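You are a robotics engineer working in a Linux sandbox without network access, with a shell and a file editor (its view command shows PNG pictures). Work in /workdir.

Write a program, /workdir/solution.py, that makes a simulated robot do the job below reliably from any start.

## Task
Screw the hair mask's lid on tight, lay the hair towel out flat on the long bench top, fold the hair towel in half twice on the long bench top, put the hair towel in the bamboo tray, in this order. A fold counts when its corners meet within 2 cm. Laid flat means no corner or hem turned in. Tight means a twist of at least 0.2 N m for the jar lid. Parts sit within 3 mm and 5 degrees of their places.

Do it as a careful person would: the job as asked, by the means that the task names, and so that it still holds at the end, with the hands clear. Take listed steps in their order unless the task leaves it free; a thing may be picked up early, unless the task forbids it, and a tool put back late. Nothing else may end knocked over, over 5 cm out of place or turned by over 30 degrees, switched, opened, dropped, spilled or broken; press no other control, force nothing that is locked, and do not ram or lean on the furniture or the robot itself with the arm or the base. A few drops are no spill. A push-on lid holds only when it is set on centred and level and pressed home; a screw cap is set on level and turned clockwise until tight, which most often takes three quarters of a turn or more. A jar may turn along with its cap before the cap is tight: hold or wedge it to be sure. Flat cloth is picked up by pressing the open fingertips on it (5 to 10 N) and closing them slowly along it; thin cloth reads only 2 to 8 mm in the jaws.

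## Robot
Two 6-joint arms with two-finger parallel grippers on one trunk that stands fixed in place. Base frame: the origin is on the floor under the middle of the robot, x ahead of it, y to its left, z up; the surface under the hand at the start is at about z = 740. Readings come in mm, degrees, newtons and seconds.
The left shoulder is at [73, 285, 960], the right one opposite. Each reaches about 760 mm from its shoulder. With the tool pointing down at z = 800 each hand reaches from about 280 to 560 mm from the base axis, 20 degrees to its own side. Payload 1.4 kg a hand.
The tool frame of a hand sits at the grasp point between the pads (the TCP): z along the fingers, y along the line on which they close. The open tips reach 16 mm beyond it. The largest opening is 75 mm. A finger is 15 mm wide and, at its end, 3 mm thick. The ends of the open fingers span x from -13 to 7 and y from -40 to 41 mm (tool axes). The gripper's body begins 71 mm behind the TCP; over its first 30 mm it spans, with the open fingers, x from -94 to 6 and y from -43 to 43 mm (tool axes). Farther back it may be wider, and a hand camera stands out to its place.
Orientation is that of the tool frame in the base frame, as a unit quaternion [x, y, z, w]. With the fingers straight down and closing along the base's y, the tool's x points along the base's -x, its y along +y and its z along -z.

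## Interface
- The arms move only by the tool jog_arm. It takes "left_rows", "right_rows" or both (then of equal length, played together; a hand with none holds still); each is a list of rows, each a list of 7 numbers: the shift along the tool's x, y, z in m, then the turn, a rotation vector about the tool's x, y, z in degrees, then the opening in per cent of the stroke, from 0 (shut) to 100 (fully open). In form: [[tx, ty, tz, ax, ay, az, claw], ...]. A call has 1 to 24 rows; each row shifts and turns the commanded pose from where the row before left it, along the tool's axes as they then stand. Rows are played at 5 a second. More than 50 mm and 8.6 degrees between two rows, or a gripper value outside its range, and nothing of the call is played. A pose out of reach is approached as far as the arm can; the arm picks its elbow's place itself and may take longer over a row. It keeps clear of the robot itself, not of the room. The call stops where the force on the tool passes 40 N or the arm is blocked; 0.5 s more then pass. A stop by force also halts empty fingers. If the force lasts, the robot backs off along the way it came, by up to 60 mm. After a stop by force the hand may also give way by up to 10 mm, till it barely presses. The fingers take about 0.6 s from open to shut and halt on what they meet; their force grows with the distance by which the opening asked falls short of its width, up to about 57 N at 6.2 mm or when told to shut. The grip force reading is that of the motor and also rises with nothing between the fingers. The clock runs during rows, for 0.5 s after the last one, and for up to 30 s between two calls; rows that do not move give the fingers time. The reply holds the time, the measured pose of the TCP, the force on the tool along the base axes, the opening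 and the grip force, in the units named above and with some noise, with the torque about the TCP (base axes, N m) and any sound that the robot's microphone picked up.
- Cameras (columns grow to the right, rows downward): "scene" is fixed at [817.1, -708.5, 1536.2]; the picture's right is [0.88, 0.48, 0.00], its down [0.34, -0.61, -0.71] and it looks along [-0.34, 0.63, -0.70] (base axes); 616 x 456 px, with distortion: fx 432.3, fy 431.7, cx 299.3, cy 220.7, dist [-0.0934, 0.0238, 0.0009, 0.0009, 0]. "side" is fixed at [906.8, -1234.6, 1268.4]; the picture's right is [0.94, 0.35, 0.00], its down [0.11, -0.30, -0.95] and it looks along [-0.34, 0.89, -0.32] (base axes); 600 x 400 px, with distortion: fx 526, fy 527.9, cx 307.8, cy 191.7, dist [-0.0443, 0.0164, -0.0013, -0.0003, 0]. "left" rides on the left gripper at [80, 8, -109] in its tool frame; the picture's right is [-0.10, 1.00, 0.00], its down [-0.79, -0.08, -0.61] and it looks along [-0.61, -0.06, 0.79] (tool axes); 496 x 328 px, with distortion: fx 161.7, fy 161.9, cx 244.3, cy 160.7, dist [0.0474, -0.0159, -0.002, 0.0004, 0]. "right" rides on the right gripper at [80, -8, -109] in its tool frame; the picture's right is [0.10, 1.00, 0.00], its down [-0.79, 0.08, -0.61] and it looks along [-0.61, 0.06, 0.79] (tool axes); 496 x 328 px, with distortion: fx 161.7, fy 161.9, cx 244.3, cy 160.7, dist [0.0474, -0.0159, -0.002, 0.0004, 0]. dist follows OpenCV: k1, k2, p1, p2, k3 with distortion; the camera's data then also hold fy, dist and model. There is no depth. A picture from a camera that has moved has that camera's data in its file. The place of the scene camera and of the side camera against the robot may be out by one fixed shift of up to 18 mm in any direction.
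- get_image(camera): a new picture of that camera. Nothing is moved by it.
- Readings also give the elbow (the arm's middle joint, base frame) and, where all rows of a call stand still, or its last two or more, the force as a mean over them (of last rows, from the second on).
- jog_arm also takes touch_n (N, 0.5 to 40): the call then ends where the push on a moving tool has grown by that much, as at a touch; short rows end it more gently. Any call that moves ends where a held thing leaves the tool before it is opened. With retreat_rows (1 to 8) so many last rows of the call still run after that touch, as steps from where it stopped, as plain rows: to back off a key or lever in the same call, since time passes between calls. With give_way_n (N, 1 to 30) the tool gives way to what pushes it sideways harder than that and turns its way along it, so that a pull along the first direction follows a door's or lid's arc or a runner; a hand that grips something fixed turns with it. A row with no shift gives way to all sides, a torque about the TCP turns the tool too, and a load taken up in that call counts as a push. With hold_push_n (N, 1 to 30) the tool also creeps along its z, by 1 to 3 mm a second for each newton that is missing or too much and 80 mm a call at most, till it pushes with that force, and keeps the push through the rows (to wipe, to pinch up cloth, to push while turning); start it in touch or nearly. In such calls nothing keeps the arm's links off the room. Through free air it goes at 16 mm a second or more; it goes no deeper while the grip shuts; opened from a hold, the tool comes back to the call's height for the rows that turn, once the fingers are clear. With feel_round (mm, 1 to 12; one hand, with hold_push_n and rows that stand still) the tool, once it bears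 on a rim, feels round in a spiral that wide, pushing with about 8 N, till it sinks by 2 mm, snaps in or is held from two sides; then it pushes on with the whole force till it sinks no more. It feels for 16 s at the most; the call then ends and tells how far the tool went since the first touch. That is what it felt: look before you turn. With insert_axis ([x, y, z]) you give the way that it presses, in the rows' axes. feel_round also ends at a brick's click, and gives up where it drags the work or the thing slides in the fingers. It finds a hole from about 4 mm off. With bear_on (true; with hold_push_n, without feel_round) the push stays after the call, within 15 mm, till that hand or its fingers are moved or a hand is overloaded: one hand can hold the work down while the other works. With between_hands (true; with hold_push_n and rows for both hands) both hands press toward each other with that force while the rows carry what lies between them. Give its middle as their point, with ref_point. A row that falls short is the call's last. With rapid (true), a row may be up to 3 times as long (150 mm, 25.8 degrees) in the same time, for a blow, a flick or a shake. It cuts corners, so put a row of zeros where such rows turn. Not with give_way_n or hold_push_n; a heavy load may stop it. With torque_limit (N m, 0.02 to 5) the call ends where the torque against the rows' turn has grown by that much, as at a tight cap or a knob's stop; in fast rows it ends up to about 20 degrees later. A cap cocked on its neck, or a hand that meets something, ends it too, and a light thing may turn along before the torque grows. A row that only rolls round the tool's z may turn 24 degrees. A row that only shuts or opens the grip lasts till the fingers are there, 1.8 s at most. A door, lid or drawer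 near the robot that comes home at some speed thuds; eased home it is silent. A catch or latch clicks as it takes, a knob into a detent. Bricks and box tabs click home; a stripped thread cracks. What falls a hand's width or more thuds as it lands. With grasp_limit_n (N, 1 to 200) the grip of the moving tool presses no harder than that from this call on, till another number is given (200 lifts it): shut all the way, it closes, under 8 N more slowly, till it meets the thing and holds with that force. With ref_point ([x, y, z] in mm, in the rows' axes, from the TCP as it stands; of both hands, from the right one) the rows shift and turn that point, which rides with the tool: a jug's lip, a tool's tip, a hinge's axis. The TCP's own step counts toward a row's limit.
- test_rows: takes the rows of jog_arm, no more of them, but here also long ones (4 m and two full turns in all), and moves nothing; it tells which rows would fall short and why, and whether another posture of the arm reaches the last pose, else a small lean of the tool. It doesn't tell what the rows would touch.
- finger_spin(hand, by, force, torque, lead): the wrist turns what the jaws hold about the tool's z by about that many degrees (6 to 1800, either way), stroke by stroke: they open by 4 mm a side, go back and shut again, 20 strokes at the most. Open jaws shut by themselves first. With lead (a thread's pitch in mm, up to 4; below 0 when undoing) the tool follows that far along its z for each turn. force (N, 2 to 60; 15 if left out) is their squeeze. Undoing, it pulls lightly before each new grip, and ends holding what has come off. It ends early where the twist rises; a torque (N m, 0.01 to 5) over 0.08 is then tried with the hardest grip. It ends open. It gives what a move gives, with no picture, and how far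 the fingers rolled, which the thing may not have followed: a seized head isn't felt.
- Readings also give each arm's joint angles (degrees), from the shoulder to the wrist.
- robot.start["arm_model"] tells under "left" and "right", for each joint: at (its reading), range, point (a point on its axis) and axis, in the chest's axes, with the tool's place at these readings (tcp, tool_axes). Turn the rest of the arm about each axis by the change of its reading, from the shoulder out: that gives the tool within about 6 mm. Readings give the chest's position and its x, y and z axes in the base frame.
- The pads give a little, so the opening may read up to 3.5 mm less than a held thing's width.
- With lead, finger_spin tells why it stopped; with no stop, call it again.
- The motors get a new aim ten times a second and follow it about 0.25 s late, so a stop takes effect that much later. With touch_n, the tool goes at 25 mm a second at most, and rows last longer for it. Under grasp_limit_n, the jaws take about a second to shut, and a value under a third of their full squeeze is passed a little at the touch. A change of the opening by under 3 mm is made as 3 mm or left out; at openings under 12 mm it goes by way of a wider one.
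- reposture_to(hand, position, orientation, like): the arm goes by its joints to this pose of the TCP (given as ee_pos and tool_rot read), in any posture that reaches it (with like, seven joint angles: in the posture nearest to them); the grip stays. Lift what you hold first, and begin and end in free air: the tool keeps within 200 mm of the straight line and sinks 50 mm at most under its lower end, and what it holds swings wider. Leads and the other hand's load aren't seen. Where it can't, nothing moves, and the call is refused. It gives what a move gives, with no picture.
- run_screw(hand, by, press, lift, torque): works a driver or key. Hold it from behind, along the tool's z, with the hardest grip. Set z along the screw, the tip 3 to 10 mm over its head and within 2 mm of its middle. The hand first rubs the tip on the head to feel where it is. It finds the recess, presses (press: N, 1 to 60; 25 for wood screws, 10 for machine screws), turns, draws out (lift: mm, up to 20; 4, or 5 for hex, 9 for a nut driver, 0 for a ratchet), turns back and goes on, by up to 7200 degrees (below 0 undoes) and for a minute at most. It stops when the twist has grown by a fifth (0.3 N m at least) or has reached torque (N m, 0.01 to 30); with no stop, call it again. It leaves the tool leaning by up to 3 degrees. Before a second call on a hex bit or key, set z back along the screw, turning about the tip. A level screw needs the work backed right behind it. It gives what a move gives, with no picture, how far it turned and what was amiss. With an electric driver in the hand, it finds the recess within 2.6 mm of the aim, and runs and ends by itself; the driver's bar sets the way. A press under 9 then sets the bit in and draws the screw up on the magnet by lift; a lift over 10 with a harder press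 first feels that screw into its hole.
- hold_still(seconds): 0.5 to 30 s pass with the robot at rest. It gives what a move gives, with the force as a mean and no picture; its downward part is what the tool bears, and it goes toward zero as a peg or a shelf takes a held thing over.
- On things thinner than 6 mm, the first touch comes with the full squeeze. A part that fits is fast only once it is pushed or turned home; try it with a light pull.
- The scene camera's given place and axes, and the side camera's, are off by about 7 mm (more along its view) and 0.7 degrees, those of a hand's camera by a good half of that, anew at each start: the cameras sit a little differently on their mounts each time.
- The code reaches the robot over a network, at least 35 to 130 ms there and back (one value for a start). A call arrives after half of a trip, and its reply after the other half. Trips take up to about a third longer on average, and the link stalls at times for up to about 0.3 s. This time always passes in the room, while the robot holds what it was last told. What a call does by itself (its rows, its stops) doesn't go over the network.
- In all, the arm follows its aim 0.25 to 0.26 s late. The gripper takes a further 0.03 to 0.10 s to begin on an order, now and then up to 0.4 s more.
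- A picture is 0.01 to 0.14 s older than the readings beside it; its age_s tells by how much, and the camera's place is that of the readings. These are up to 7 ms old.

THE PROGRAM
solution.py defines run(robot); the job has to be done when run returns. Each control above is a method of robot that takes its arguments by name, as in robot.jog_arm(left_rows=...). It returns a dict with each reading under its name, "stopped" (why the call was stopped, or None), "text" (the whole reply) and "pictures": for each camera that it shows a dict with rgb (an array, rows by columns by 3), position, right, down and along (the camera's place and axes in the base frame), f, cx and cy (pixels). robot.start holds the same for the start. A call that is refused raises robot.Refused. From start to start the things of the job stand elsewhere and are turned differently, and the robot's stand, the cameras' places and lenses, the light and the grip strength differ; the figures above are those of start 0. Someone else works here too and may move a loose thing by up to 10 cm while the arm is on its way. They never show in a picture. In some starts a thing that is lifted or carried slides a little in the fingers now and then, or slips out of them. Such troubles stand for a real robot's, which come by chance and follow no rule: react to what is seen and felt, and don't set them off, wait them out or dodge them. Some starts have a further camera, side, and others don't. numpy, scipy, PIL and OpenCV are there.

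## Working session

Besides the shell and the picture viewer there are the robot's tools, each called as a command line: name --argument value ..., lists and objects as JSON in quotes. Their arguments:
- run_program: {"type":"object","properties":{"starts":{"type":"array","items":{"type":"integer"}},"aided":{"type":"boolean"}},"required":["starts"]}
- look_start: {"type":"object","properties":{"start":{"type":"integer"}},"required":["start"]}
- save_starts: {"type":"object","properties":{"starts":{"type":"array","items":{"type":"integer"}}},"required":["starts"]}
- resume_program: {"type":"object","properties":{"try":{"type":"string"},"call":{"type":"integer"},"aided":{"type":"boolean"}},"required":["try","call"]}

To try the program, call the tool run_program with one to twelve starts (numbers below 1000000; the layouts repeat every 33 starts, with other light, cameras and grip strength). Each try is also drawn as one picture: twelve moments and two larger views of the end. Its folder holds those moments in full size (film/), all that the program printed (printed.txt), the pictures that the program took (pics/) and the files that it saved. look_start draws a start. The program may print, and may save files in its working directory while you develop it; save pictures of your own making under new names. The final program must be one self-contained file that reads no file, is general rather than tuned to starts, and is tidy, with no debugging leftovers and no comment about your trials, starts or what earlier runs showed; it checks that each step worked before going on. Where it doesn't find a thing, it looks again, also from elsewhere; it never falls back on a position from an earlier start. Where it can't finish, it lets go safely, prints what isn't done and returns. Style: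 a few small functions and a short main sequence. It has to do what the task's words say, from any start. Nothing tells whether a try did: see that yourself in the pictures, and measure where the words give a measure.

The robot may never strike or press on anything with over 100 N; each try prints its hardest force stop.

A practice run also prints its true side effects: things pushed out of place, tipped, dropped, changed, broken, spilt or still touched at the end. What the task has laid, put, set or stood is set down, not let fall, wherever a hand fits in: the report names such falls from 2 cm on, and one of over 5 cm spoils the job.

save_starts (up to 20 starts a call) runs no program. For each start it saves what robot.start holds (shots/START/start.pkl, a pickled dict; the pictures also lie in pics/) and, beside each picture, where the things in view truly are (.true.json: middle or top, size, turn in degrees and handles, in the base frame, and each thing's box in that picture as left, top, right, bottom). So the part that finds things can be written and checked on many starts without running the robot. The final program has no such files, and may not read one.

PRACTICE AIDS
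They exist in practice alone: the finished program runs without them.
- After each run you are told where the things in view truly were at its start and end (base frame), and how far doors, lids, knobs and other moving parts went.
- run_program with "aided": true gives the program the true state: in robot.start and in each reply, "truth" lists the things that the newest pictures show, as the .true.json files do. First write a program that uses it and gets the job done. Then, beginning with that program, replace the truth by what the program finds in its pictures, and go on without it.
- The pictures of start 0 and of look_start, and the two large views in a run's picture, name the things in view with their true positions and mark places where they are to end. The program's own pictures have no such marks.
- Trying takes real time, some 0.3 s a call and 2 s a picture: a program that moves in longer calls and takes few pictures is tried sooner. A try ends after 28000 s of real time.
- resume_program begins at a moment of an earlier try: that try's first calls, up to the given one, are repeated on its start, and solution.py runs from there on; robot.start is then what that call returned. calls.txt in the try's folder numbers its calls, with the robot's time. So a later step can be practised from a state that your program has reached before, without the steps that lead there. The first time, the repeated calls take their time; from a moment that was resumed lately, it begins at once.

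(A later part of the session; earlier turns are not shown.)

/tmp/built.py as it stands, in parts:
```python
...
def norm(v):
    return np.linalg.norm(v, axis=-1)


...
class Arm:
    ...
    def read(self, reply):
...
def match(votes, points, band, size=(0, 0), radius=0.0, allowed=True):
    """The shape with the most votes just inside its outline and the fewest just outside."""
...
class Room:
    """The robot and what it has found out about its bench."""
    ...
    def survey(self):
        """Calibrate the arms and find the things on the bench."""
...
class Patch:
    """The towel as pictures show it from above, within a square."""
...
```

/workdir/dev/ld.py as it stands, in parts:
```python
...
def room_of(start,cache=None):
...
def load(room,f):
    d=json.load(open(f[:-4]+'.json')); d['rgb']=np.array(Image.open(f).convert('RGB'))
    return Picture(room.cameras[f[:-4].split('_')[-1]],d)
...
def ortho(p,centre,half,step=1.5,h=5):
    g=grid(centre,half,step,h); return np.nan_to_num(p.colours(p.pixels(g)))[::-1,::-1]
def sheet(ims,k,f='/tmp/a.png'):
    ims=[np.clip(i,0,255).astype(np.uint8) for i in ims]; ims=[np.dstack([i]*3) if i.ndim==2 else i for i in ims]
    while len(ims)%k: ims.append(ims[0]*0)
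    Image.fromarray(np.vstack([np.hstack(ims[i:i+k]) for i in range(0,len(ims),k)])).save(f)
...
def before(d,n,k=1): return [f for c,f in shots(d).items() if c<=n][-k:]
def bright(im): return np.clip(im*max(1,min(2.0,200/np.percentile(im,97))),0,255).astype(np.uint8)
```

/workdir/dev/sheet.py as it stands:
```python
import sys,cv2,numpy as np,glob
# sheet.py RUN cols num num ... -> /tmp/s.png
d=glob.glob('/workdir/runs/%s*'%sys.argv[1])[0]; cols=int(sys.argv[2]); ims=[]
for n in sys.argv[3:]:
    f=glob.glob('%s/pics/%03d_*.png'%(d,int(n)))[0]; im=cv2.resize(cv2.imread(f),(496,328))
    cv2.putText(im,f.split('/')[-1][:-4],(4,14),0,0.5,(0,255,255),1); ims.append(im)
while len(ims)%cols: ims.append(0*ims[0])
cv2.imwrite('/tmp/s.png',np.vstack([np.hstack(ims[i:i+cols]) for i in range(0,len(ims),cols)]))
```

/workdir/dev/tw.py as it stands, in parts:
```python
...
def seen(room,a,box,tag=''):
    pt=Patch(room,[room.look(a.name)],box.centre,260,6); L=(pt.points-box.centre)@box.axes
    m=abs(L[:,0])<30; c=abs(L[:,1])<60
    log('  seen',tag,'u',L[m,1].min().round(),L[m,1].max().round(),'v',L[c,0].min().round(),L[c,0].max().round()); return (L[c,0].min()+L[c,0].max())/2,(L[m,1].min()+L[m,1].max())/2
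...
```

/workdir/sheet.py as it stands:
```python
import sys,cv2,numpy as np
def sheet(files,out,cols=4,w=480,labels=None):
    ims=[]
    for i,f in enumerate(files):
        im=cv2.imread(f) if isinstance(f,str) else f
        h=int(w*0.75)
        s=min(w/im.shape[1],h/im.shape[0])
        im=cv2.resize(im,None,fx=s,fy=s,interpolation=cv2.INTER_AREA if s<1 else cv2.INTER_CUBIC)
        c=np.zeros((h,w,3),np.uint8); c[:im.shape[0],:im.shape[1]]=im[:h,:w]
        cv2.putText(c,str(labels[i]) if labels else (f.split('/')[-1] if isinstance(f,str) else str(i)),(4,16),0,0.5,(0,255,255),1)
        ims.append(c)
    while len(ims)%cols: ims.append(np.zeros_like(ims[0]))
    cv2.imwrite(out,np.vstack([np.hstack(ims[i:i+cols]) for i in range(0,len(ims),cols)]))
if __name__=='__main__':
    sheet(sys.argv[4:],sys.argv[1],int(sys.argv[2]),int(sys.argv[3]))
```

```bash
cd /workdir; sed -n 121,127p runs/063_start45/calls.txt | cut -c1-260; grep -n "STOP" runs/0[0-2]*/log.txt | grep -c "left the tool"; grep -hE "^up " runs/0*/log.txt | grep -c lid-jar;  grep -hE "^up .*lid-jar" runs/0*/log.txt | awk '{print $NF}' | sort -n | head -5; grep -hE "^set " runs/0*/log.txt | wc -l
```

```text
121 162.4 s jog_arm
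122 164.1 s jog_arm
123 167.2 s jog_arm
124 168.7 s jog_arm
125 169.5 s jog_arm
126 170.3 s jog_arm
127 171.4 s jog_arm
16
24
0.0
0.0
0.0
0.0
49.0
58
```

```bash
cd /workdir/dev; cat > t_f1.py <<'EOF'
import re,glob,numpy as np
np.set_printoptions(precision=0,suppress=True)
for f in sorted(glob.glob('/workdir/runs/0[4-9]*/log.txt')+glob.glob('/workdir/runs/1*/log.txt')):
    L=open(f).read().split('\n'); pin=None; miss={}; seen={}
    for l in L:
        m=re.match(r'\s+touch (\w+) .*miss (\S+)',l)
        if m: miss[m.group(1)]=float(m.group(2))
        m=re.match(r'\s+after (\w+) .*skew (\S+)',l)
        if m: seen[m.group(1)]=float(m.group(2))
        if l.startswith('pinch ['): gaps=re.findall(r"'(\w)\w+', ([\d.]+), (\d+)",l)
        m=re.match(r'\s+(pinched|the first fold) \[(\d+)\] (.*) top \S+ tips(.*)',l)
        if not m: continue
        C=np.array([list(map(float,c.split(','))) for c in re.findall(r'\(([^)]*)\)',m.group(3))])
        if m.group(1)=='pinched':
            T=np.array([list(map(float,t.split())) for t in re.findall(r'\[([^\]]*)\]',m.group(4))]); pin=C,T,gaps
        elif pin is not None:
            P,T,gaps=pin; out=[]
            for k,(s,n) in enumerate(((1,'left'),(-1,'right'))):
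                idx=[i for i in range(4) if P[i,1]*s>0]; idx.sort(key=lambda i:P[i,0]); near,far=idx
                asym=P[far,0]+P[near,0]-2*T[k,0]; d=np.linalg.norm(P[[near,far],:2]-T[k,:2],axis=1)
                out.append('%s miss %4.1f asym %3.0f dist %3.0f seen %s -> %3.0f,%3.0f'%(n[0],miss.get(n,np.nan),asym,d[1]-d[0],seen.get(n),C[far,0]-C[near,0],C[far,1]-C[near,1]))
            print(f.split('/')[-2],m.group(2),' | '.join(out),gaps); pin=None
EOF
python t_f1.py
```

```text
045_start13 184 l miss  nan asym  18 dist  17 seen None ->   5, -5 | r miss  nan asym  -1 dist  -0 seen None ->   4, -1 [('r', '6.3', '1')]
045_start15 191 l miss  nan asym  15 dist  15 seen None ->   6, -4 | r miss  nan asym -13 dist -13 seen None ->   8, -2 [('r', '3.8', '3')]
045_start15 326 l miss  nan asym  16 dist  15 seen None ->   8,  2 | r miss  nan asym -18 dist -18 seen None ->   4,  0 [('r', '4.8', '7')]
045_start16 310 l miss  nan asym  17 dist  17 seen None ->   7,  4 | r miss  nan asym  16 dist  14 seen None ->  18,  2 [('r', '4.3', '2')]
045_start16 510 l miss  nan asym  11 dist  11 seen None ->   9,  1 | r miss  nan asym   4 dist   3 seen None ->   8,  3 [('l', '3.5', '1'), ('r', '3.9', '20')]
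045_start23 409 l miss  nan asym   9 dist  10 seen None ->   8,  3 | r miss  nan asym   7 dist   6 seen None ->   0,  3 [('r', '3.8', '1')]
045_start24 211 l miss  nan asym  19 dist  19 seen None ->   3, -2 | r miss  nan asym   1 dist   1 seen None ->   5, -2 [('r', '5.6', '12')]
045_start28 142 l miss  nan asym   0 dist  -1 seen None ->   5,  0 | r miss  nan asym   0 dist   0 seen None ->  11, -2 [('l', '3.0', '1'), ('r', '5.2', '1')]
045_start28 313 l miss  nan asym   2 dist   2 seen None ->   7, -2 | r miss  nan asym   1 dist   1 seen None ->   4,  0 [('l', '5.2', '2'), ('r', '5.2', '0')]
045_start5 136 l miss  nan asym   4 dist   5 seen None ->   6,  7 | r miss  nan asym  18 dist  17 seen None ->  34, 11 [('r', '3.2', '27')]
045_start9 340 l miss  nan asym -21 dist -21 seen None ->   5,  5 | r miss  nan asym -24 dist -23 seen None ->   6,  8 [('r', '5.6', '30')]
049_start13 39 l miss  1.6 asym  12 dist  11 seen None ->   9, -5 | r miss  1.7 asym  -2 dist  -2 seen None ->  12,  0 [('l', '3.5', '0'), ('r', '3.6', '27')]
051_start13 51 l miss  1.2 asym  13 dist  12 seen None ->   7, -4 | r miss -0.2 asym -15 dist -13 seen None ->  -5, -3 [('l', '5.2', '1'), ('r', '6.6', '0')]
063_start40 261 l miss  1.4 asym  -1 dist  -1 seen None ->   8, -5 | r miss  0.7 asym  -3 dist  -2 seen None ->  -3, -2 [('l', '3.3', '2'), ('r', '4.3', '23')]
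063_start40 513 l miss -1.4 asym  -9 dist  -8 seen None ->   4, -2 | r miss  1.7 asym   0 dist  -0 seen None ->   2,  0 [('l', '4.6', '1'), ('r', '5.0', '18')]
063_start41 296 l miss  0.6 asym   6 dist   5 seen None ->   2, -8 | r miss -1.6 asym -18 dist -18 seen None -> -21,  1 [('l', '5.1', '3'), ('r', '4.5', '0')]
063_start41 544 l miss  0.8 asym   9 dist   8 seen None ->   1, -6 | r miss  0.1 asym -29 dist -27 seen None -> -34, -5 [('l', '4.2', '1'), ('r', '4.5', '0')]
063_start41 869 l miss -1.2 asym -18 dist -18 seen None -> -12, -2 | r miss -1.9 asym -31 dist -31 seen None -> -29,  1 [('l', '4.5', '1'), ('r', '5.3', '1')]
063_start42 478 l miss -2.1 asym -55 dist -51 seen None ->  -7, 15 | r miss  1.3 asym -45 dist -44 seen None ->  36, 18 [('l', '3.7', '4'), ('r', '3.5', '17')]
063_start42 718 l miss  1.3 asym -22 dist -22 seen None ->   4, -3 | r miss -2.3 asym -39 dist -39 seen None -> -26,  3 [('l', '3.7', '0'), ('r', '3.9', '11')]
063_start42 1045 l miss  1.6 asym -24 dist -25 seen None ->  11,-13 | r miss -1.3 asym -13 dist -12 seen None ->   3, -9 [('l', '3.9', '1'), ('r', '3.7', '22')]
063_start42 1394 l miss  0.1 asym -19 dist -17 seen None ->  -2,  2 | r miss -1.7 asym  -9 dist  -9 seen None ->   4,  0 [('l', '3.2', '7'), ('r', '3.0', '18')]
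063_start44 308 l miss  0.3 asym   1 dist   1 seen None ->   2, 10 | r miss -0.7 asym  -3 dist  -3 seen None ->   4, 10 [('l', '3.6', '0'), ('r', '4.5', '1')]
063_start47 289 l miss -0.5 asym   3 dist   2 seen None ->   3, -2 | r miss  2.0 asym  -4 dist  -3 seen None ->  11, -2 [('l', '3.7', '2'), ('r', '3.7', '1')]
063_start47 494 l miss  1.4 asym   2 dist   2 seen None ->   4, -4 | r miss -1.9 asym  -6 dist  -6 seen None ->   2, -1 [('l', '5.8', '0'), ('r', '5.5', '0')]
```

```bash
cd /workdir; for s in 40 41 42 44 47; do echo "== $s"; grep -E "strip end|the first fold \[" runs/063_start$s/log.txt | sed 's/ top.*//; s/  */ /g' | cut -c1-120 | paste - - - ; done; grep -E "touch (left|right)|^pinch|pinched|draw" runs/063_start41/log.txt | sed 's/  */ /g' | cut -c1-130 | sed -n 8,48p
```

```text
== 40
 strip end left -83 55 hem 210 width 137	 strip end right -78 53 hem -218 width 131	 the first fold [261] (40,217,3) (48,212,8) (50,-220,14) (53,-218,4)
 strip end left -78 59 hem 220 width 137	 strip end right -72 53 hem -210 width 125	 the first fold [513] (48,225,3) (52,223,7) (52,-212,9) (50,-212,3)
== 41
 strip end left -83 51 hem 220 width 134	 strip end right -84 48 hem -211 width 132	 the first fold [296] (49,-214,3) (28,-213,14) (52,215,8) (50,223,3)
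 strip end left -85 49 hem 222 width 134	 strip end right -88 59 hem -205 width 147	 the first fold [544] (60,-207,3) (26,-212,9) (49,221,9) (48,227,3)
 strip end left -76 53 hem 221 width 129	 strip end right -80 62 hem -206 width 142	 the first fold [869] (41,224,12) (53,226,3) (64,-209,4) (35,-208,15)
== 42
 strip end left -80 45 hem 238 width 125	 strip end right -67 75 hem -197 width 141	 the first fold [478] (32,-214,3) (68,-196,3) (27,238,3) (34,223,3)
 strip end left -87 46 hem 228 width 134	 strip end right -94 30 hem -204 width 124	 the first fold [718] (41,215,8) (37,218,3) (51,-217,7) (25,-214,18)
 strip end left -77 59 hem 223 width 136	 strip end right -75 58 hem -223 width 133	 the first fold [1045] (44,-223,9) (41,-214,3) (34,224,3) (45,211,7)
 strip end left -77 61 hem 218 width 138	 strip end right -84 41 hem -209 width 125	 the first fold [1394] (51,-216,11) (47,-216,3) (45,216,3) (43,218,11)
== 44
 strip end left -70 60 hem 224 width 130	 strip end right -78 56 hem -217 width 134	 the first fold [308] (61,224,9) (59,214,3) (49,-221,9) (53,-211,15)
== 47
 strip end left -76 54 hem 215 width 131	 strip end right -84 52 hem -220 width 136	 the first fold [289] (50,220,4) (53,218,9) (50,-216,15) (39,-214,6)
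 strip end left -78 55 hem 218 width 134	 strip end right -80 54 hem -220 width 134	 the first fold [494] (52,223,3) (56,219,14) (50,-216,12) (48,-215,5)
 touch left -130 137 hem 218 miss 0.6
pinch [('left', 5.1, 3), ('right', 4.5, 0)]
 pinched [284] (-107,-213,7) (105,-216,6) (126,216,3) (-102,223,9) top 18.0 tips [ 9. 211. -1. 5.] [ 8. -202. 1. 4.]
pinch [('left', 8.6, 0)]
pinch [('right', 7.2, 2)]
pinch [('right', 7.7, 2)]
pinch [('left', 4.0, 13)]
pinch [('left', 4.0, 20), ('right', 6.7, 1)]
pinch [('left', 5.0, 2), ('right', 3.8, 3)]
 touch left -133 127 hem 212 miss 2.2
 touch right -137 126 hem -213 miss -2.2
pinch [('left', 0.0, 1), ('right', 3.5, 0)]
 touch left -124 126 hem 211 miss 3.0
 touch right -119 121 hem -214 miss 0.1
 touch left -123 126 hem 211 miss 0.8
pinch [('left', 4.2, 1), ('right', 4.5, 0)]
 pinched [532] (-118,-211,10) (105,-218,3) (122,217,3) (-101,221,7) top 17.0 tips [ 6. 193. -0. 4.] [ 8. -196. 0. 4.]
pinch [('right', 6.2, 1)]
pinch [('right', 7.2, 3)]
pinch [('right', 8.2, 2)]
pinch [('left', 4.5, 4)]
pinch [('left', 5.0, 15), ('right', 4.8, 1)]
 touch left -127 135 hem 214 miss -2.1
 touch right -128 134 hem -212 miss -2.8
 touch right -128 134 hem -212 miss 1.0
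pinch [('left', 2.9, 0), ('right', 3.5, 0)]
 pinched [689] (-102,221,3) (129,214,3) (110,-224,6) (-105,-215,3) top 15.0 tips [ 11. 200. 0. 3.] [ 6. -204. 1. 4.]
pinch [('right', 3.5, 0)]
pinch [('right', 4.5, 2)]
pinch [('left', 0.0, 20)]
pinch [('left', 8.3, 21)]
pinch [('left', 5.3, 1), ('right', 4.6, 2)]
pinch [('left', 5.0, 1), ('right', 5.1, 1)]
 touch left -136 132 hem 215 miss 2.8
 touch right -135 131 hem -215 miss -1.9
 touch left -136 133 hem 216 miss -1.2
pinch [('left', 4.5, 1), ('right', 5.3, 1)]
 pinched [857] (101,222,5) (-107,222,7) (-124,-214,3) (111,-212,9) top 16.0 tips [ 6. 201. 1. 4.] [ 9. -202. 1. 5.]
```

```bash
cd /workdir; grep -vE "^end|^tip|^hem end|seen|clamp|lay:|gripped|^set|regrip|turned|stroke|more|touch|down \[|^    \[|^hang|^tail|^diagonal|^edge|^released" runs/063_start42/log.txt | sed 's/  */ /g' | cut -c1-150 | sed -n '8,200p' | awk '/^FLAT/{c++} c>=1' | head -75
```

```text
FLAT 443
pinch [('left', 3.7, 4), ('right', 3.5, 17)]
 pinched [466] (-106,-223,3) (55,-208,3) (78,223,3) (-127,214,6) top 30.0 tips [ 3. 192. 9. 4.] [ -3. -219. 6. 4.]
 up [467] (98,-222,43) (101,-206,13) (120,225,50) (104,206,28) top 160.0 tips [127. 193. 156. 4.] [ 92. -217. 148. 3.]
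 over [473] (-22,-215,3) (17,-201,3) (11,235,3) (18,220,3) top 24.0 tips [-82. 211. 20. 3.] [-118. -200. 11. 3.]
 strip end left -80 45 hem 238 width 125
 strip end right -67 75 hem -197 width 141
 the first fold [478] (32,-214,3) (68,-196,3) (27,238,3) (34,223,3) top 27.0 tips [ -2. 196. 163. 22.] [ 6. -187. 153. 22.]
 PAIRS 01 40 23 17 | 03 436 12 436 | all 452 open 0.53
FOLD1 478
 end right -71 64 hem -219
 STOP 492 stopped in row 4 (right hand): the held thing left the tool; the commanded pose 
 straddled [494] (18,-190,7) (36,-208,16) (52,206,3) (57,190,3) top 39.0 tips [ 18. -187. 9. 7.]
 plan right tilt 9 drag 0 inside 46
 dest -57 71 hem 212
 up [496] (11,49,125) (30,34,138) (52,206,3) (57,190,3) top 154.0 tips [ 11. 48. 130. 6.]
 dest -54 77 hem 212
 up [498] (21,110,85) (39,97,99) (52,206,3) (57,190,3) top 114.0 tips [ 23. 110. 92. 6.]
 over [503] (24,171,15) (43,161,36) (53,210,3) (58,195,3) top 49.0 tips [ 30. 176. 24. 6.]
CHECK after the second fold [172.2 255.4] dent 24 at [40. 15.3] 6.3
 after the second fold [507] (17,110,27) (48,123,17) (40,117,4) (45,101,3) top 38.0 tips [-24. -5. 188. 50.]
 PAIRS 01 33 23 16 | 03 29 12 10 | all 33 open 0.28
TROUBLE 507 the corners do not meet after the second fold
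tray err [ 1.9 6.5 -0.9]
 STOP 533 stopped in row 4 (left hand): the held thing left the tool; the commanded pose i
pinch [('left', 8.7, 0)]
pinch [('right', 7.6, 28)]
pinch [('left', 3.7, 35)]
flaps [578 t840 r1828] towel (550,-39,3) (292,-61,3) (559,-356,5) (508,-388,9) 0.62 top 38.0
sheet False [ 500.8 -210.4] 24.4 [249.8 445.1] dent 117 blunt 13
hem 0.82 -20
pinch [('left', 4.6, 43), ('right', 0.0, 8)]
sheet False [ 504. -208.9] 24.0 [253.8 447.2] dent 116 blunt 19
hem 0.81 -24
pinch [('left', 4.6, 43), ('right', 7.8, 1)]
 clear shift 5
sheet False [ 568.8 -200.5] 39.6 [271.2 447.9] dent 55 blunt 28
hem 1.00 16
pinch [('left', 3.7, 30), ('right', 3.9, 23)]
 MOVED 663 jar board [-4. 0. 0.]
sheet True [ 531.3 -181.3] 25.5 [294.9 441.5] dent 27 blunt 9
FLAT 670
draw nearer 15
 MOVED 680 jar board [-5. -3. 0.]
pinch [('left', 4.6, 1), ('right', 4.1, 2)]
drawn [685 t961 r2072] towel (517,52,3) (280,-63,6) (460,-441,3) (695,-343,13) 0.98 top 18.0
pinch [('left', 3.7, 0), ('right', 3.9, 11)]
 pinched [706] (99,216,3) (-133,217,6) (-132,-214,3) (73,-213,14) top 21.0 tips [ -6. 195. 8. 4.] [ -10. -201. 6. 4.]
 up [707] (160,198,24) (151,200,13) (86,-225,27) (109,-227,56) top 153.0 tips [165. 180. 138. 4.] [ 102. -210. 149. 4.]
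 over [713] (69,215,8) (66,219,3) (4,-213,7) (-21,-205,19) top 33.0 tips [-38. 218. 15. 4.] [-107. -177. 17. 4.]
 strip end left -87 46 hem 228 width 134
 strip end right -94 30 hem -204 width 124
 the first fold [718] (41,215,8) (37,218,3) (51,-217,7) (25,-214,18) top 29.0 tips [ 2. 187. 145. 22.] [ 3. -184. 149. 22.]
 PAIRS 01 5 23 25 | 03 430 12 436 | all 436 open 0.51
FOLD1 718
 end right -12 143 hem -235
 end right -27 93 hem -225
 end right -40 94 hem -222
 straddled [737] (66,198,8) (63,201,3) (78,-209,15) (61,-195,24) top 40.0 tips [ 50. -187. 13. 8.]
 plan right tilt 7 drag 20 inside 43
 dest -54 84 hem 225
 up [739] (67,217,8) (63,220,3) (77,31,144) (60,46,150) top 162.0 tips [ 48. 46. 140. 8.]
 dest -50 92 hem 225
 up [741] (67,217,8) (63,220,3) (73,109,104) (54,124,110) top 121.0 tips [ 47. 125. 103. 7.]
 over [746] (58,217,9) (54,220,3) (78,177,35) (60,193,39) top 54.0 tips [ 62. 197. 34. 7.]
CHECK after the second fold [227.3 315.3] dent 53 at [104.5 52.5] 8.4
 after the second fold [750] (31,102,7) (27,104,3) (69,114,3) (43,131,5) top 33.0 tips
 PAIRS 01 5 23 31 | 03 31 12 43 | all 43 open 0.31
TROUBLE 750 the corners do not meet after the second fold
tray err [-1.1 6.4 -0.5]
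pinch [('left', 8.5, 1)]
pinch [('right', 6.4, 21)]
pinch [('left', 6.9, 38)]
flaps [821 t1166 r2619] towel (475,-267,3) (488,-426,3) (440,-18,3) (353,-3,3) 0.48 top 30.0
sheet False [ 472.4 -193.1] 23.5 [189.8 439.4] dent 102 blunt 33
```

```bash
cd /workdir; ls runs/063_start42/pics | grep png | sed 's/.png//' | awk -F_ '$1>=470 && $1<=560' | tr '\n' ' '; cat dev/t_site.py
```

```text
486_left 487_right 489_left 490_right 492_left 493_right 501_left 502_right 511_right 525_left 526_right 529_right 545_right 547_right 556_right import sys; sys.path.insert(0,'/workdir/dev')
from dv import *; import json
class B:
    arms=[Arm("left"),Arm("right")]; left,right=arms
    other=staticmethod(lambda a: B.left if a is B.right else B.right)
def rooms():
  for s in range(33):
    T={}
    for k in (s,s+33):
      for f in glob.glob('/workdir/shots/%d/**/*.true.json'%k,recursive=True):
        for t in (lambda d:d if isinstance(d,list) else d['things'])(json.load(open(f))): T[t['name']]=t
    if 'bamboo tray' not in T: T['bamboo tray']=dict(centre=T['towel basket']['top'],yaw=T['towel basket']['yaw']) if 'towel basket' in T else None
    if not T['bamboo tray']: continue
    r=Room.__new__(Room); r.body=B
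    r.bench=Shape(T['long bench top']['top'],T['long bench top']['yaw']+90,BENCH_SIZE)
    r.tray=Shape(T['bamboo tray']['centre'],T['bamboo tray']['yaw']+90,TRAY_SIZE); r.board=Shape(T['jar board']['centre'],T['jar board']['yaw'],BOARD_SIZE)
    c=np.array(T['hair towel']['corners'])[:,:2]; ce,sz,yw=cv2.minAreaRect(c.astype(np.float32)); r.heap=Shape(ce,yw,sz); r.places={}
    r.places[CLOSED]=r.free_spot(B.arms[1],[180,-600],CLOSED,55)
    yield s,r
if __name__=='__main__':
  for s,r in rooms():
    S=find_site(r); hem=S.outline(11)[0]
    print(s,S.centre[:2],S.yaw,'tray %.0f board %.0f jar %.0f'%(r.tray.outside(hem).min(),r.board.outside(hem).min(),norm(hem-r.places[CLOSED]).min()),r.places[CLOSED][:2],'far',np.array([norm((S.point([116,195*a.sign])-a.base)[:2]) for a in B.arms]).round(),'near',np.array([norm((S.point([-116,195*a.sign])-a.base)[:2]) for a in B.arms]).round())
```

View /workdir/runs/063_start42/film.png

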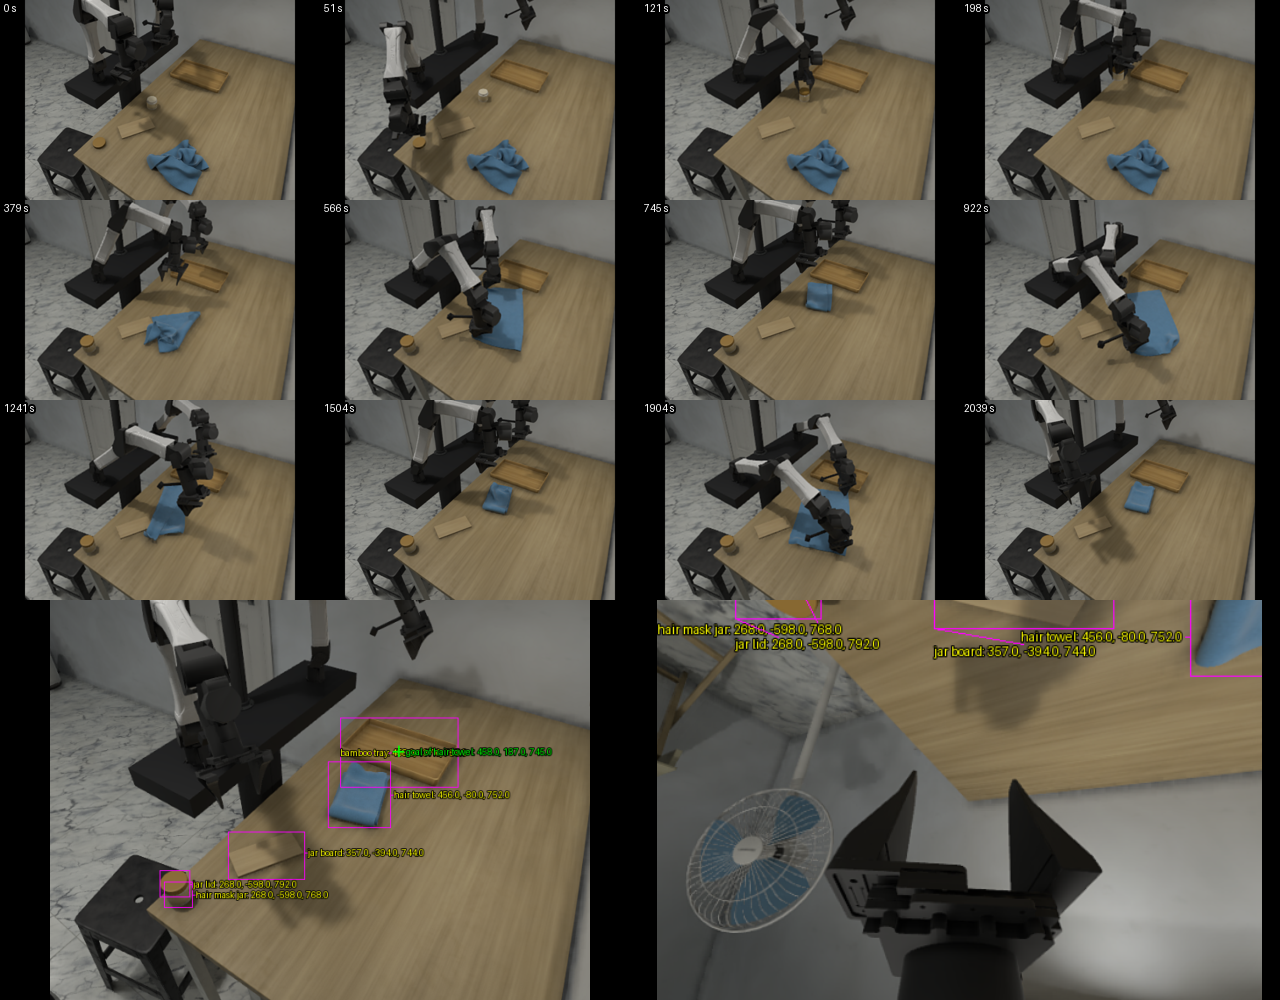

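```bash
cd /workdir; python dev/sheet.py 063_start42 3 511 525 526 529 545 547 556 486 487; cat runs/063_start42/pics/556_right.json | head -c 900; echo; grep -E "^seen|tray err" runs/063_start42/log.txt | cut -c1-120 | head -20
```

```text
{"position": [352.4, -138.2, 1043.4], "right": [-0.6067, 0.7908, -0.0823], "down": [0.5544, 0.4949, 0.6692], "along": [0.5698, 0.3604, -0.7385], "f": 161.7, "cx": 244.3, "cy": 160.7, "fy": 161.9, "dist": [0.0474, -0.0159, -0.002, 0.0004, 0], "model": "radial", "age_s": 0.023}
seen jar [ 359.2 -214.8  740. ] [5.2 4.2] height 16 tilt 0
seen lid [ 288.1 -550.5  740. ] [0.1 5.5] height 2 tilt 0
seen lid [ 287.5 -551.2  740. ] [-0.5  4.8] height 2 tilt 0
seen lid [ 384.7 -557.5  740. ] [-2.3  5.5] height 2 tilt 0
seen lid [ 387.7 -558.5  740. ] [0.7 4.5] height 2 tilt 0
tray err [ 1.6  5.7 -0.6]
tray err [-0.8  6.4 -0.8]
tray err [ 1.9  6.5 -0.9]
tray err [-1.1  6.4 -0.5]
tray err [ 0.3  6.4 -0.7]
tray err [-1.   6.3 -0.7]
```

View /tmp/s.png

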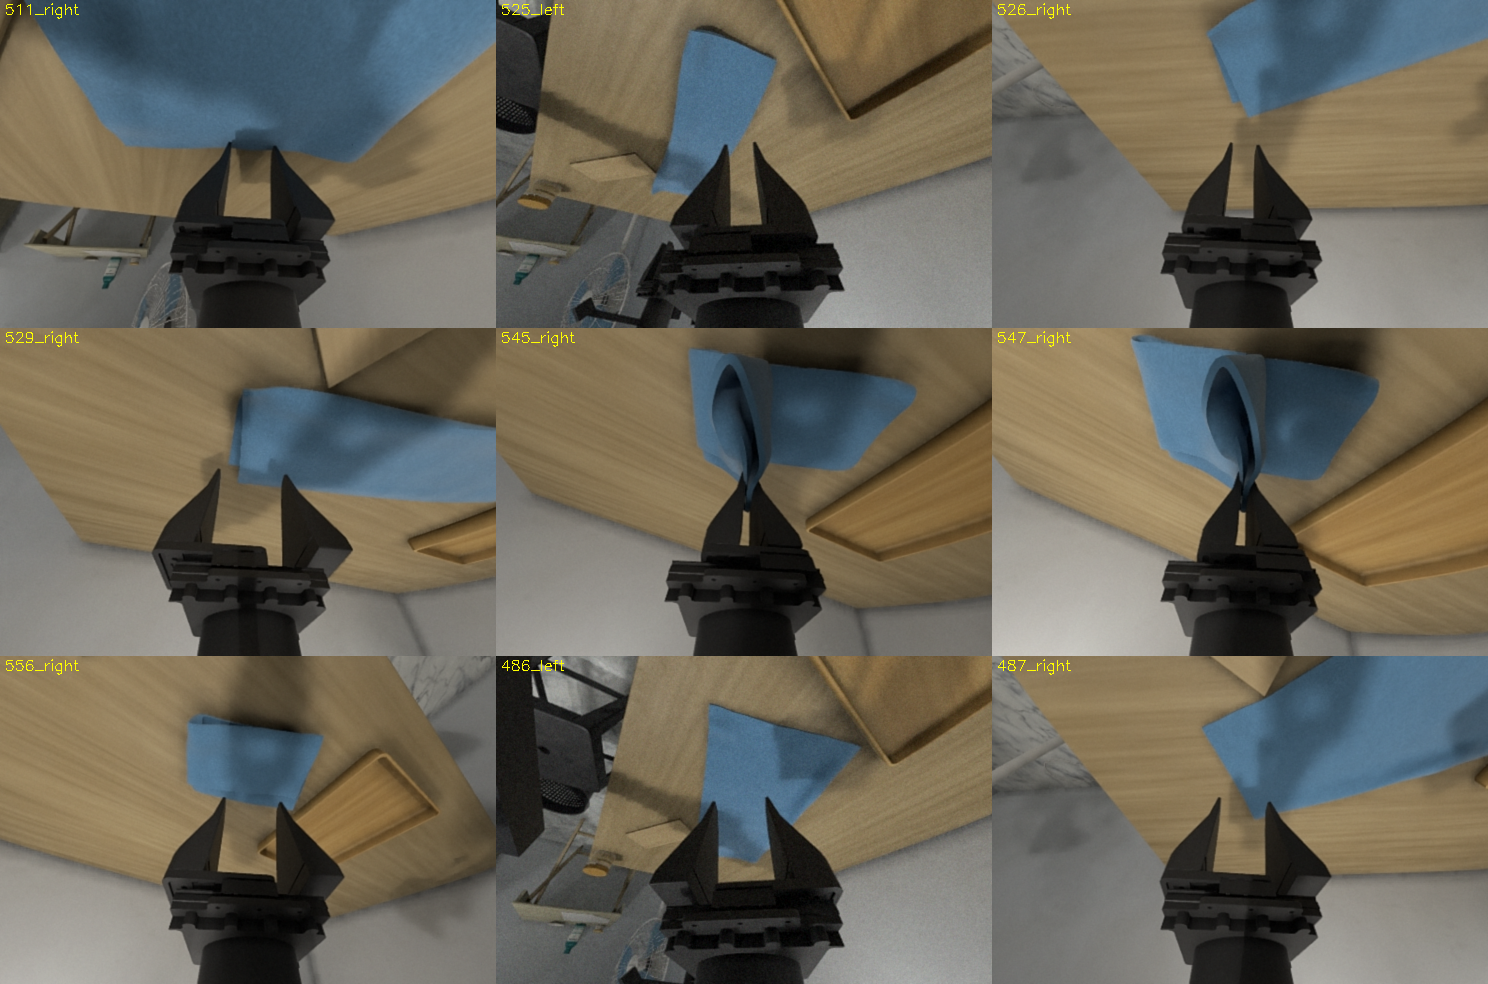

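```bash
cd /workdir/dev; cat t_sheets.py | head -30; cat ld.py | head -30; grep -nE "after the second fold \[|^sheet True" ../runs/063_start42/log.txt | cut -c1-160; ls ../runs/063_start42/pics | head -40 | tr '\n' ' '
```

```text
from ld import *
import re
run=int(sys.argv[1]); lim=float(sys.argv[2]); ims=[]
for d in sorted(glob.glob('/workdir/runs/%03d_*'%run)):
    st=int(d.split('start')[-1]); room=room_of(st)
    for m in re.finditer(r'sheet (\w+) \[ *(\S+) +(\S+) *\] (\S+) \[ *(\S+) +(\S+) *\] dent (\d+) blunt (\w+)\n +\[(\d+) .*towel (.*\)) (\S+) top (\S+)',open(d+'/log.txt').read()):
        ok,x,y,yaw,w,l,dent,blunt,n,C,op,top=m.groups()
        if int(dent)>lim: continue
        C=np.array(eval('['+C.replace(') (','),(')+']')); e=[norm(C[i]-C[j]) for i,j in((0,1),(2,3),(0,3),(1,2),(0,2),(1,3))]
        print(st,n,ok,w,l,'dent',dent,'blunt',blunt,'| open',op,'top',top,'z',C[:,2],'edges',np.round(e).astype(int))
        if ok=='True': continue
        P=[load(room,f) for f in before(d,int(n),4)]; box=Shape([float(x),float(y)],float(yaw))
        g=box.point(grid([0,0],260,2)[40:-40,:,:2])+[0,0,5]
        W=np.array([p.sharpness(g)**3*~np.isnan(p.tints(g)) for p in P]); im=(np.nan_to_num([p.colours(p.pixels(g))/p.camera.light*400 for p in P])*W[...,None]).sum(0)/(W.sum(0)[...,None]+1e-12)
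        im=np.ascontiguousarray(bright(im)[::-1,::-1]); cv2.putText(im,'%d [%s] %s d%s b%s'%(st,n,op,dent,blunt),(2,10),0,0.4,(255,255,0),1); ims.append(im)
sheet([cv2.resize(i,None,fx=1.2,fy=1.2) for i in ims],5)
"""offline: a Room with the cached calibration, and the pictures of a run"""
import sys; sys.path.insert(0,'/workdir/dev')
from dv import *; import dv,json
from PIL import Image
dv.log=lambda *a:print(*a)
dv.TW=dv.NEAR=lambda *a:''
def room_of(start,cache=None):
    class R: pass
    r=R(); r.start=pickle.load(open('/workdir/shots/%d/start.pkl'%start,'rb')) if os.path.exists('/workdir/shots/%d'%start) else pickle.load(open('/workdir/shots/0/start.pkl','rb'))
    room=Room(r); D=pickle.load(open(cache or '/workdir/dev/cache/%d.pkl'%start,'rb'))
    for a in room.body.arms: a.offset=D['off'][a.name]
    for n,c in room.cameras.items():
        if n in D['cam']: c.error,c.wood,c.light=D['cam'][n]
    for k in('bench','tray','board','heap'): setattr(room,k,Shape(*D[k]))
    room.places[JAR]=np.array([250,-560,740.])
    return room
def load(room,f):
    d=json.load(open(f[:-4]+'.json')); d['rgb']=np.array(Image.open(f).convert('RGB'))
    return Picture(room.cameras[f[:-4].split('_')[-1]],d)
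def files(run,start,pat): return sorted(glob.glob('/workdir/runs/%03d_start%d/pics/*%s.png'%(run,start,pat)))
def ortho(p,centre,half,step=1.5,h=5):
    g=grid(centre,half,step,h); return np.nan_to_num(p.colours(p.pixels(g)))[::-1,::-1]
def sheet(ims,k,f='/tmp/a.png'):
    ims=[np.clip(i,0,255).astype(np.uint8) for i in ims]; ims=[np.dstack([i]*3) if i.ndim==2 else i for i in ims]
    while len(ims)%k: ims.append(ims[0]*0)
    Image.fromarray(np.vstack([np.hstack(ims[i:i+k]) for i in range(0,len(ims),k)])).save(f)
def shots(d):
    """call number -> picture file"""
    calls=[int(l.split()[0]) for l in open(d+'/calls.txt') if 'get_image' in l]
    fs=[f for f in sorted(glob.glob(d+'/pics/*.png'),key=lambda f:int(f.split('/')[-1].split('_')[0])) if not f.split('/')[-1].startswith('000')]
116:sheet True [ 525.9 -181.5] 20.6 [267.1 443.1] dent 20 blunt 8
142:CHECK after the second fold [172.2 255.4] dent 24 at [40.  15.3] 6.3
143:    after the second fold [507] (17,110,27) (48,123,17) (40,117,4) (45,101,3) top 38.0 tips [-24.  -5. 188.  50.]
195:sheet True [ 531.3 -181.3] 25.5 [294.9 441.5] dent 27 blunt 9
229:CHECK after the second fold [227.3 315.3] dent 53 at [104.5  52.5] 8.4
230:    after the second fold [750] (31,102,7) (27,104,3) (69,114,3) (43,131,5) top 33.0 tips
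322:sheet True [ 525.5 -187.8] 21.3 [277.4 446. ] dent 27 blunt 8
346:CHECK after the second fold [159.3 252.2] dent 26 at [36.6 11.2] -0.1
347:    after the second fold [1073] (51,111,15) (32,71,45) (43,107,3) (53,94,8) top 47.0 tips [-23.  -5. 195.  50.]
428:sheet True [ 537.7 -209.1] 20.7 [282. 439.] dent 14 blunt 6
461:CHECK after the second fold [185.3 285.2] dent 46 at [79.9 48. ] 2.6
462:    after the second fold [1426] (50,132,7) (39,122,21) (46,108,3) (45,110,9) top 41.0 tips [-19.  -6. 192.  50.]
000_left.json 000_left.png 000_right.json 000_right.png 000_scene.json 000_scene.png 000_side.json 000_side.png 002_left.json 002_left.png 003_right.json 003_right.png 005_left.json 005_left.png 006_right.json 006_right.png 009_left.json 009_left.png 010_right.json 010_right.png 014_left.json 014_left.png 015_right.json 015_right.png 017_left.json 017_left.png 018_right.json 018_right.png 021_left.json 021_left.png 022_right.json 022_right.png 024_left.json 024_left.png 025_right.json 025_right.png 026_scene.json 026_scene.png 027_side.json 027_side.png 
```

```bash
cd /workdir/dev; tail -8 ld.py; cat > mkcache.py <<'EOF'
"""mkcache.py RUN START...: calibration cache from a run's first pictures"""
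from ld import *
def make(run,st):
    d='/workdir/runs/%03d_start%d'%(run,st)
    class R: pass
    r=R(); r.start=pickle.load(open('/workdir/shots/0/start.pkl','rb'))
    pics={}
    for f in glob.glob(d+'/pics/000_*.png'):
        j=json.load(open(f[:-4]+'.json')); j['rgb']=np.array(Image.open(f).convert('RGB')); pics[f[:-4].split('_')[-1]]=j
    r.start=dict(r.start,pictures=pics)
    # the start pose of the hands is needed for the camera mounts: take the nominal mount of start 0
    nominal=Room(type('R',(),dict(start=pickle.load(open('/workdir/shots/0/start.pkl','rb'))))())
    room=Room(r)
    return room,nominal,d
if __name__=='__main__':
    pass
EOF
ls ../shots | tr '\n' ' '
```

```text
    Image.fromarray(np.vstack([np.hstack(ims[i:i+k]) for i in range(0,len(ims),k)])).save(f)
def shots(d):
    """call number -> picture file"""
    calls=[int(l.split()[0]) for l in open(d+'/calls.txt') if 'get_image' in l]
    fs=[f for f in sorted(glob.glob(d+'/pics/*.png'),key=lambda f:int(f.split('/')[-1].split('_')[0])) if not f.split('/')[-1].startswith('000')]
    return dict(zip(calls[-len(fs):],fs))
def before(d,n,k=1): return [f for c,f in shots(d).items() if c<=n][-k:]
def bright(im): return np.clip(im*max(1,min(2.0,200/np.percentile(im,97))),0,255).astype(np.uint8)
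0 1 10 11 12 13 14 15 16 17 18 19 2 20 21 22 23 24 25 26 27 28 29 3 30 31 32 33 34 35 36 37 38 39 4 5 6 7 8 9 
```

save_starts --starts '[40,41,42,44,45,47]'

```text
shots/40: start.pkl, pics/000_scene.true.json, pics/000_right.true.json, pics/000_left.true.json, pics/000_side.true.json
shots/41: start.pkl, pics/000_scene.true.json, pics/000_right.true.json, pics/000_left.true.json, pics/000_side.true.json
shots/42: start.pkl, pics/000_scene.true.json, pics/000_right.true.json, pics/000_left.true.json, pics/000_side.true.json
shots/44: start.pkl, pics/000_scene.true.json, pics/000_right.true.json, pics/000_left.true.json, pics/000_side.true.json
shots/45: start.pkl, pics/000_scene.true.json, pics/000_right.true.json, pics/000_left.true.json, pics/000_side.true.json
shots/47: start.pkl, pics/000_scene.true.json, pics/000_right.true.json, pics/000_left.true.json, pics/000_side.true.json
```

```bash
cd /workdir/dev; export OMP_NUM_THREADS=1 OPENBLAS_NUM_THREADS=1; cat > mkcache.py <<'EOF'
"""mkcache.py RUN START...: calibration cache from a run's first pictures (needs shots/START)"""
from ld import *
import tw
def make(run,st):
    d='/workdir/runs/%03d_start%d'%(run,st)
    room=Room(type('R',(),dict(start=pickle.load(open('/workdir/shots/%d/start.pkl'%st,'rb'))))())
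    fs=[f for f in sorted(glob.glob(d+'/pics/*.png'),key=lambda f:int(f.split('/')[-1].split('_')[0])) if not f.split('/')[-1].startswith('000')]
    room.tour=lambda views:[load(room,f) for f in fs[:12+len(room.cameras)]]
    room.survey()
    D=dict(off={a.name:a.offset for a in room.body.arms},cam={n:(c.error,c.wood,c.light) for n,c in room.cameras.items()})
    for k in('bench','tray','board','heap'): s=getattr(room,k); D[k]=(s.centre,s.yaw,s.size,s.height)
    pickle.dump(D,open('/workdir/dev/cache/%d.pkl'%st,'wb')); print(st,D['off'],D['cam']['right'],D['cam']['left'])
for st in sys.argv[2:]: make(int(sys.argv[1]),int(st))
EOF
(python mkcache.py 63 42 40 41 &  python mkcache.py 63 44 47; wait); cat > tmp.py <<'EOF'
from ld import *
room=room_of(42); d='/workdir/runs/063_start42'; ims=[]
for n,c in ((507,(456,-80)),(750,(456,-80)),(1426,(456,-80))):
    room.body.right.gap=50
    f=before(d,n)[0]; p=load(room,f); print(f,p.q,p.tip,p.place)
    pt=Patch(room,[p],at(c,0),270); o=ortho(p,c,270,2)
    ims+=[bright(o),np.dstack([pt.mask*255,np.clip(pt.votes*127+127,0,255),0*pt.mask])[::-1,::-1]]
sheet(ims,6)
EOF
python tmp.py
```

```text
44 {'left': array([-1.1, -0.1,  0.2, -0.1,  1.9, -3.7]), 'right': array([ 0.2,  0.4, -0.5,  0.6, -0.5,  0. ])} (array([-0.7,  1.7,  0.5, -0.1, -0. , -0.1]), np.float32(0.14821663), np.float32(307.72913)) (array([ 0.9,  1.8, -0.3, -0. ,  0.2,  0.2]), np.float32(0.13255568), np.float32(332.30072))
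47 {'left': array([-0.1,  0.2, -0.6,  0.8,  0.3,  1.9]), 'right': array([-0.5,  0. , -0. , -0.2,  1.2, -0.4])} (array([-2.7,  0.4, -1.3, -0.2,  0.1,  0.1]), np.float32(0.15749247), np.float32(350.53775)) (array([ 2.2,  0.5, -5.4, -0.2,  0.2,  0.1]), np.float32(0.14478812), np.float32(376.1508))
42 {'left': array([-0.3, -2.2,  3. , -3.7,  0.9,  1. ]), 'right': array([-1.8, -1.6,  1.9, -2.4,  4. , -1. ])} (array([ 2.3, -5.6, -6.5, -0.3, -0.1,  0.3]), np.float32(0.14207406), np.float32(336.5)) (array([ 0.8,  1.6, -1.7, -0.3,  0. , -0.1]), np.float32(0.1308101), np.float32(331.97842))
40 {'left': array([-0.2, -1. ,  1.3, -1.4, -0.1, -2.2]), 'right': array([ 0.4,  0.7, -1. ,  1.1, -1.4, -1. ])} (array([ 0.3, -0.7, -2.5, -0.1, -0.2, -0.1]), np.float32(0.17119184), np.float32(335.32233)) (array([ 3.1,  0. , -4.3, -0.5, -0. ,  0. ]), np.float32(0.16949202), np.float32(319.91235))
41 {'left': array([ 0.7,  1.1, -1.2,  1.7, -1.9, -3.5]), 'right': array([ 0.3,  0.7, -1.2,  1.5, -0.8, -0.5])} (array([ 1.6, -0.9, -3.8,  0.1, -0. ,  0. ]), np.float32(0.14832747), np.float32(312.25317)) (array([-1.7,  0.7,  1.6, -0. , -0. ,  0. ]), np.float32(0.14517999), np.float32(305.59552))
/workdir/runs/063_start42/pics/556_right.png [31.3 41.8 55.7 77.6 -4.2  0.9] [436.  -87.2 928.1] [ 354.1 -148.2 1048. ]
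/workdir/runs/063_start42/pics/806_right.png [29.  43.  49.1 79.3 -3.5  1.2] [458.9 -92.8 947.9] [ 369.  -155.7 1060.8]
/workdir/runs/063_start42/pics/1493_right.png [28.8 42.7 53.3 78.  -3.8  0.8] [451.2 -99.7 932.1] [ 364.9 -158.7 1049.9]
```

View /tmp/a.png

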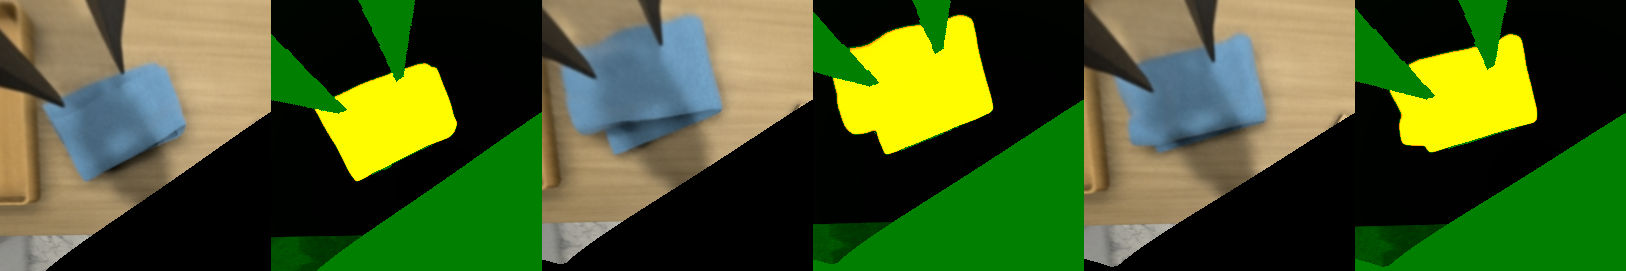

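```bash
cd /workdir; ls runs/063_start42/pics | grep png | sed 's/.png//' | awk -F_ '$1>=765 && $1<=830' | tr '\n' ' '; python dev/sheet.py 063_start42 3 $(ls runs/063_start42/pics | grep png | awk -F_ '$1>=771 && $1<=816 {print $1}' | head -9); sed -n 744,752p runs/063_start42/calls.txt
```

```text
772_left 773_right 776_right 778_right 780_right 795_right 797_right 806_right 812_left 813_right 815_left 816_right 818_left 819_right 820_scene 821_side 824_left 826_left 744 1039.0 s jog_arm
745 1039.8 s jog_arm
746 1040.8 s jog_arm
747 1042.4 s jog_arm
748 1043.9 s jog_arm
749 1045.5 s jog_arm
750 1045.5 s get_image
751 1047.3 s jog_arm
752 1048.7 s jog_arm
```

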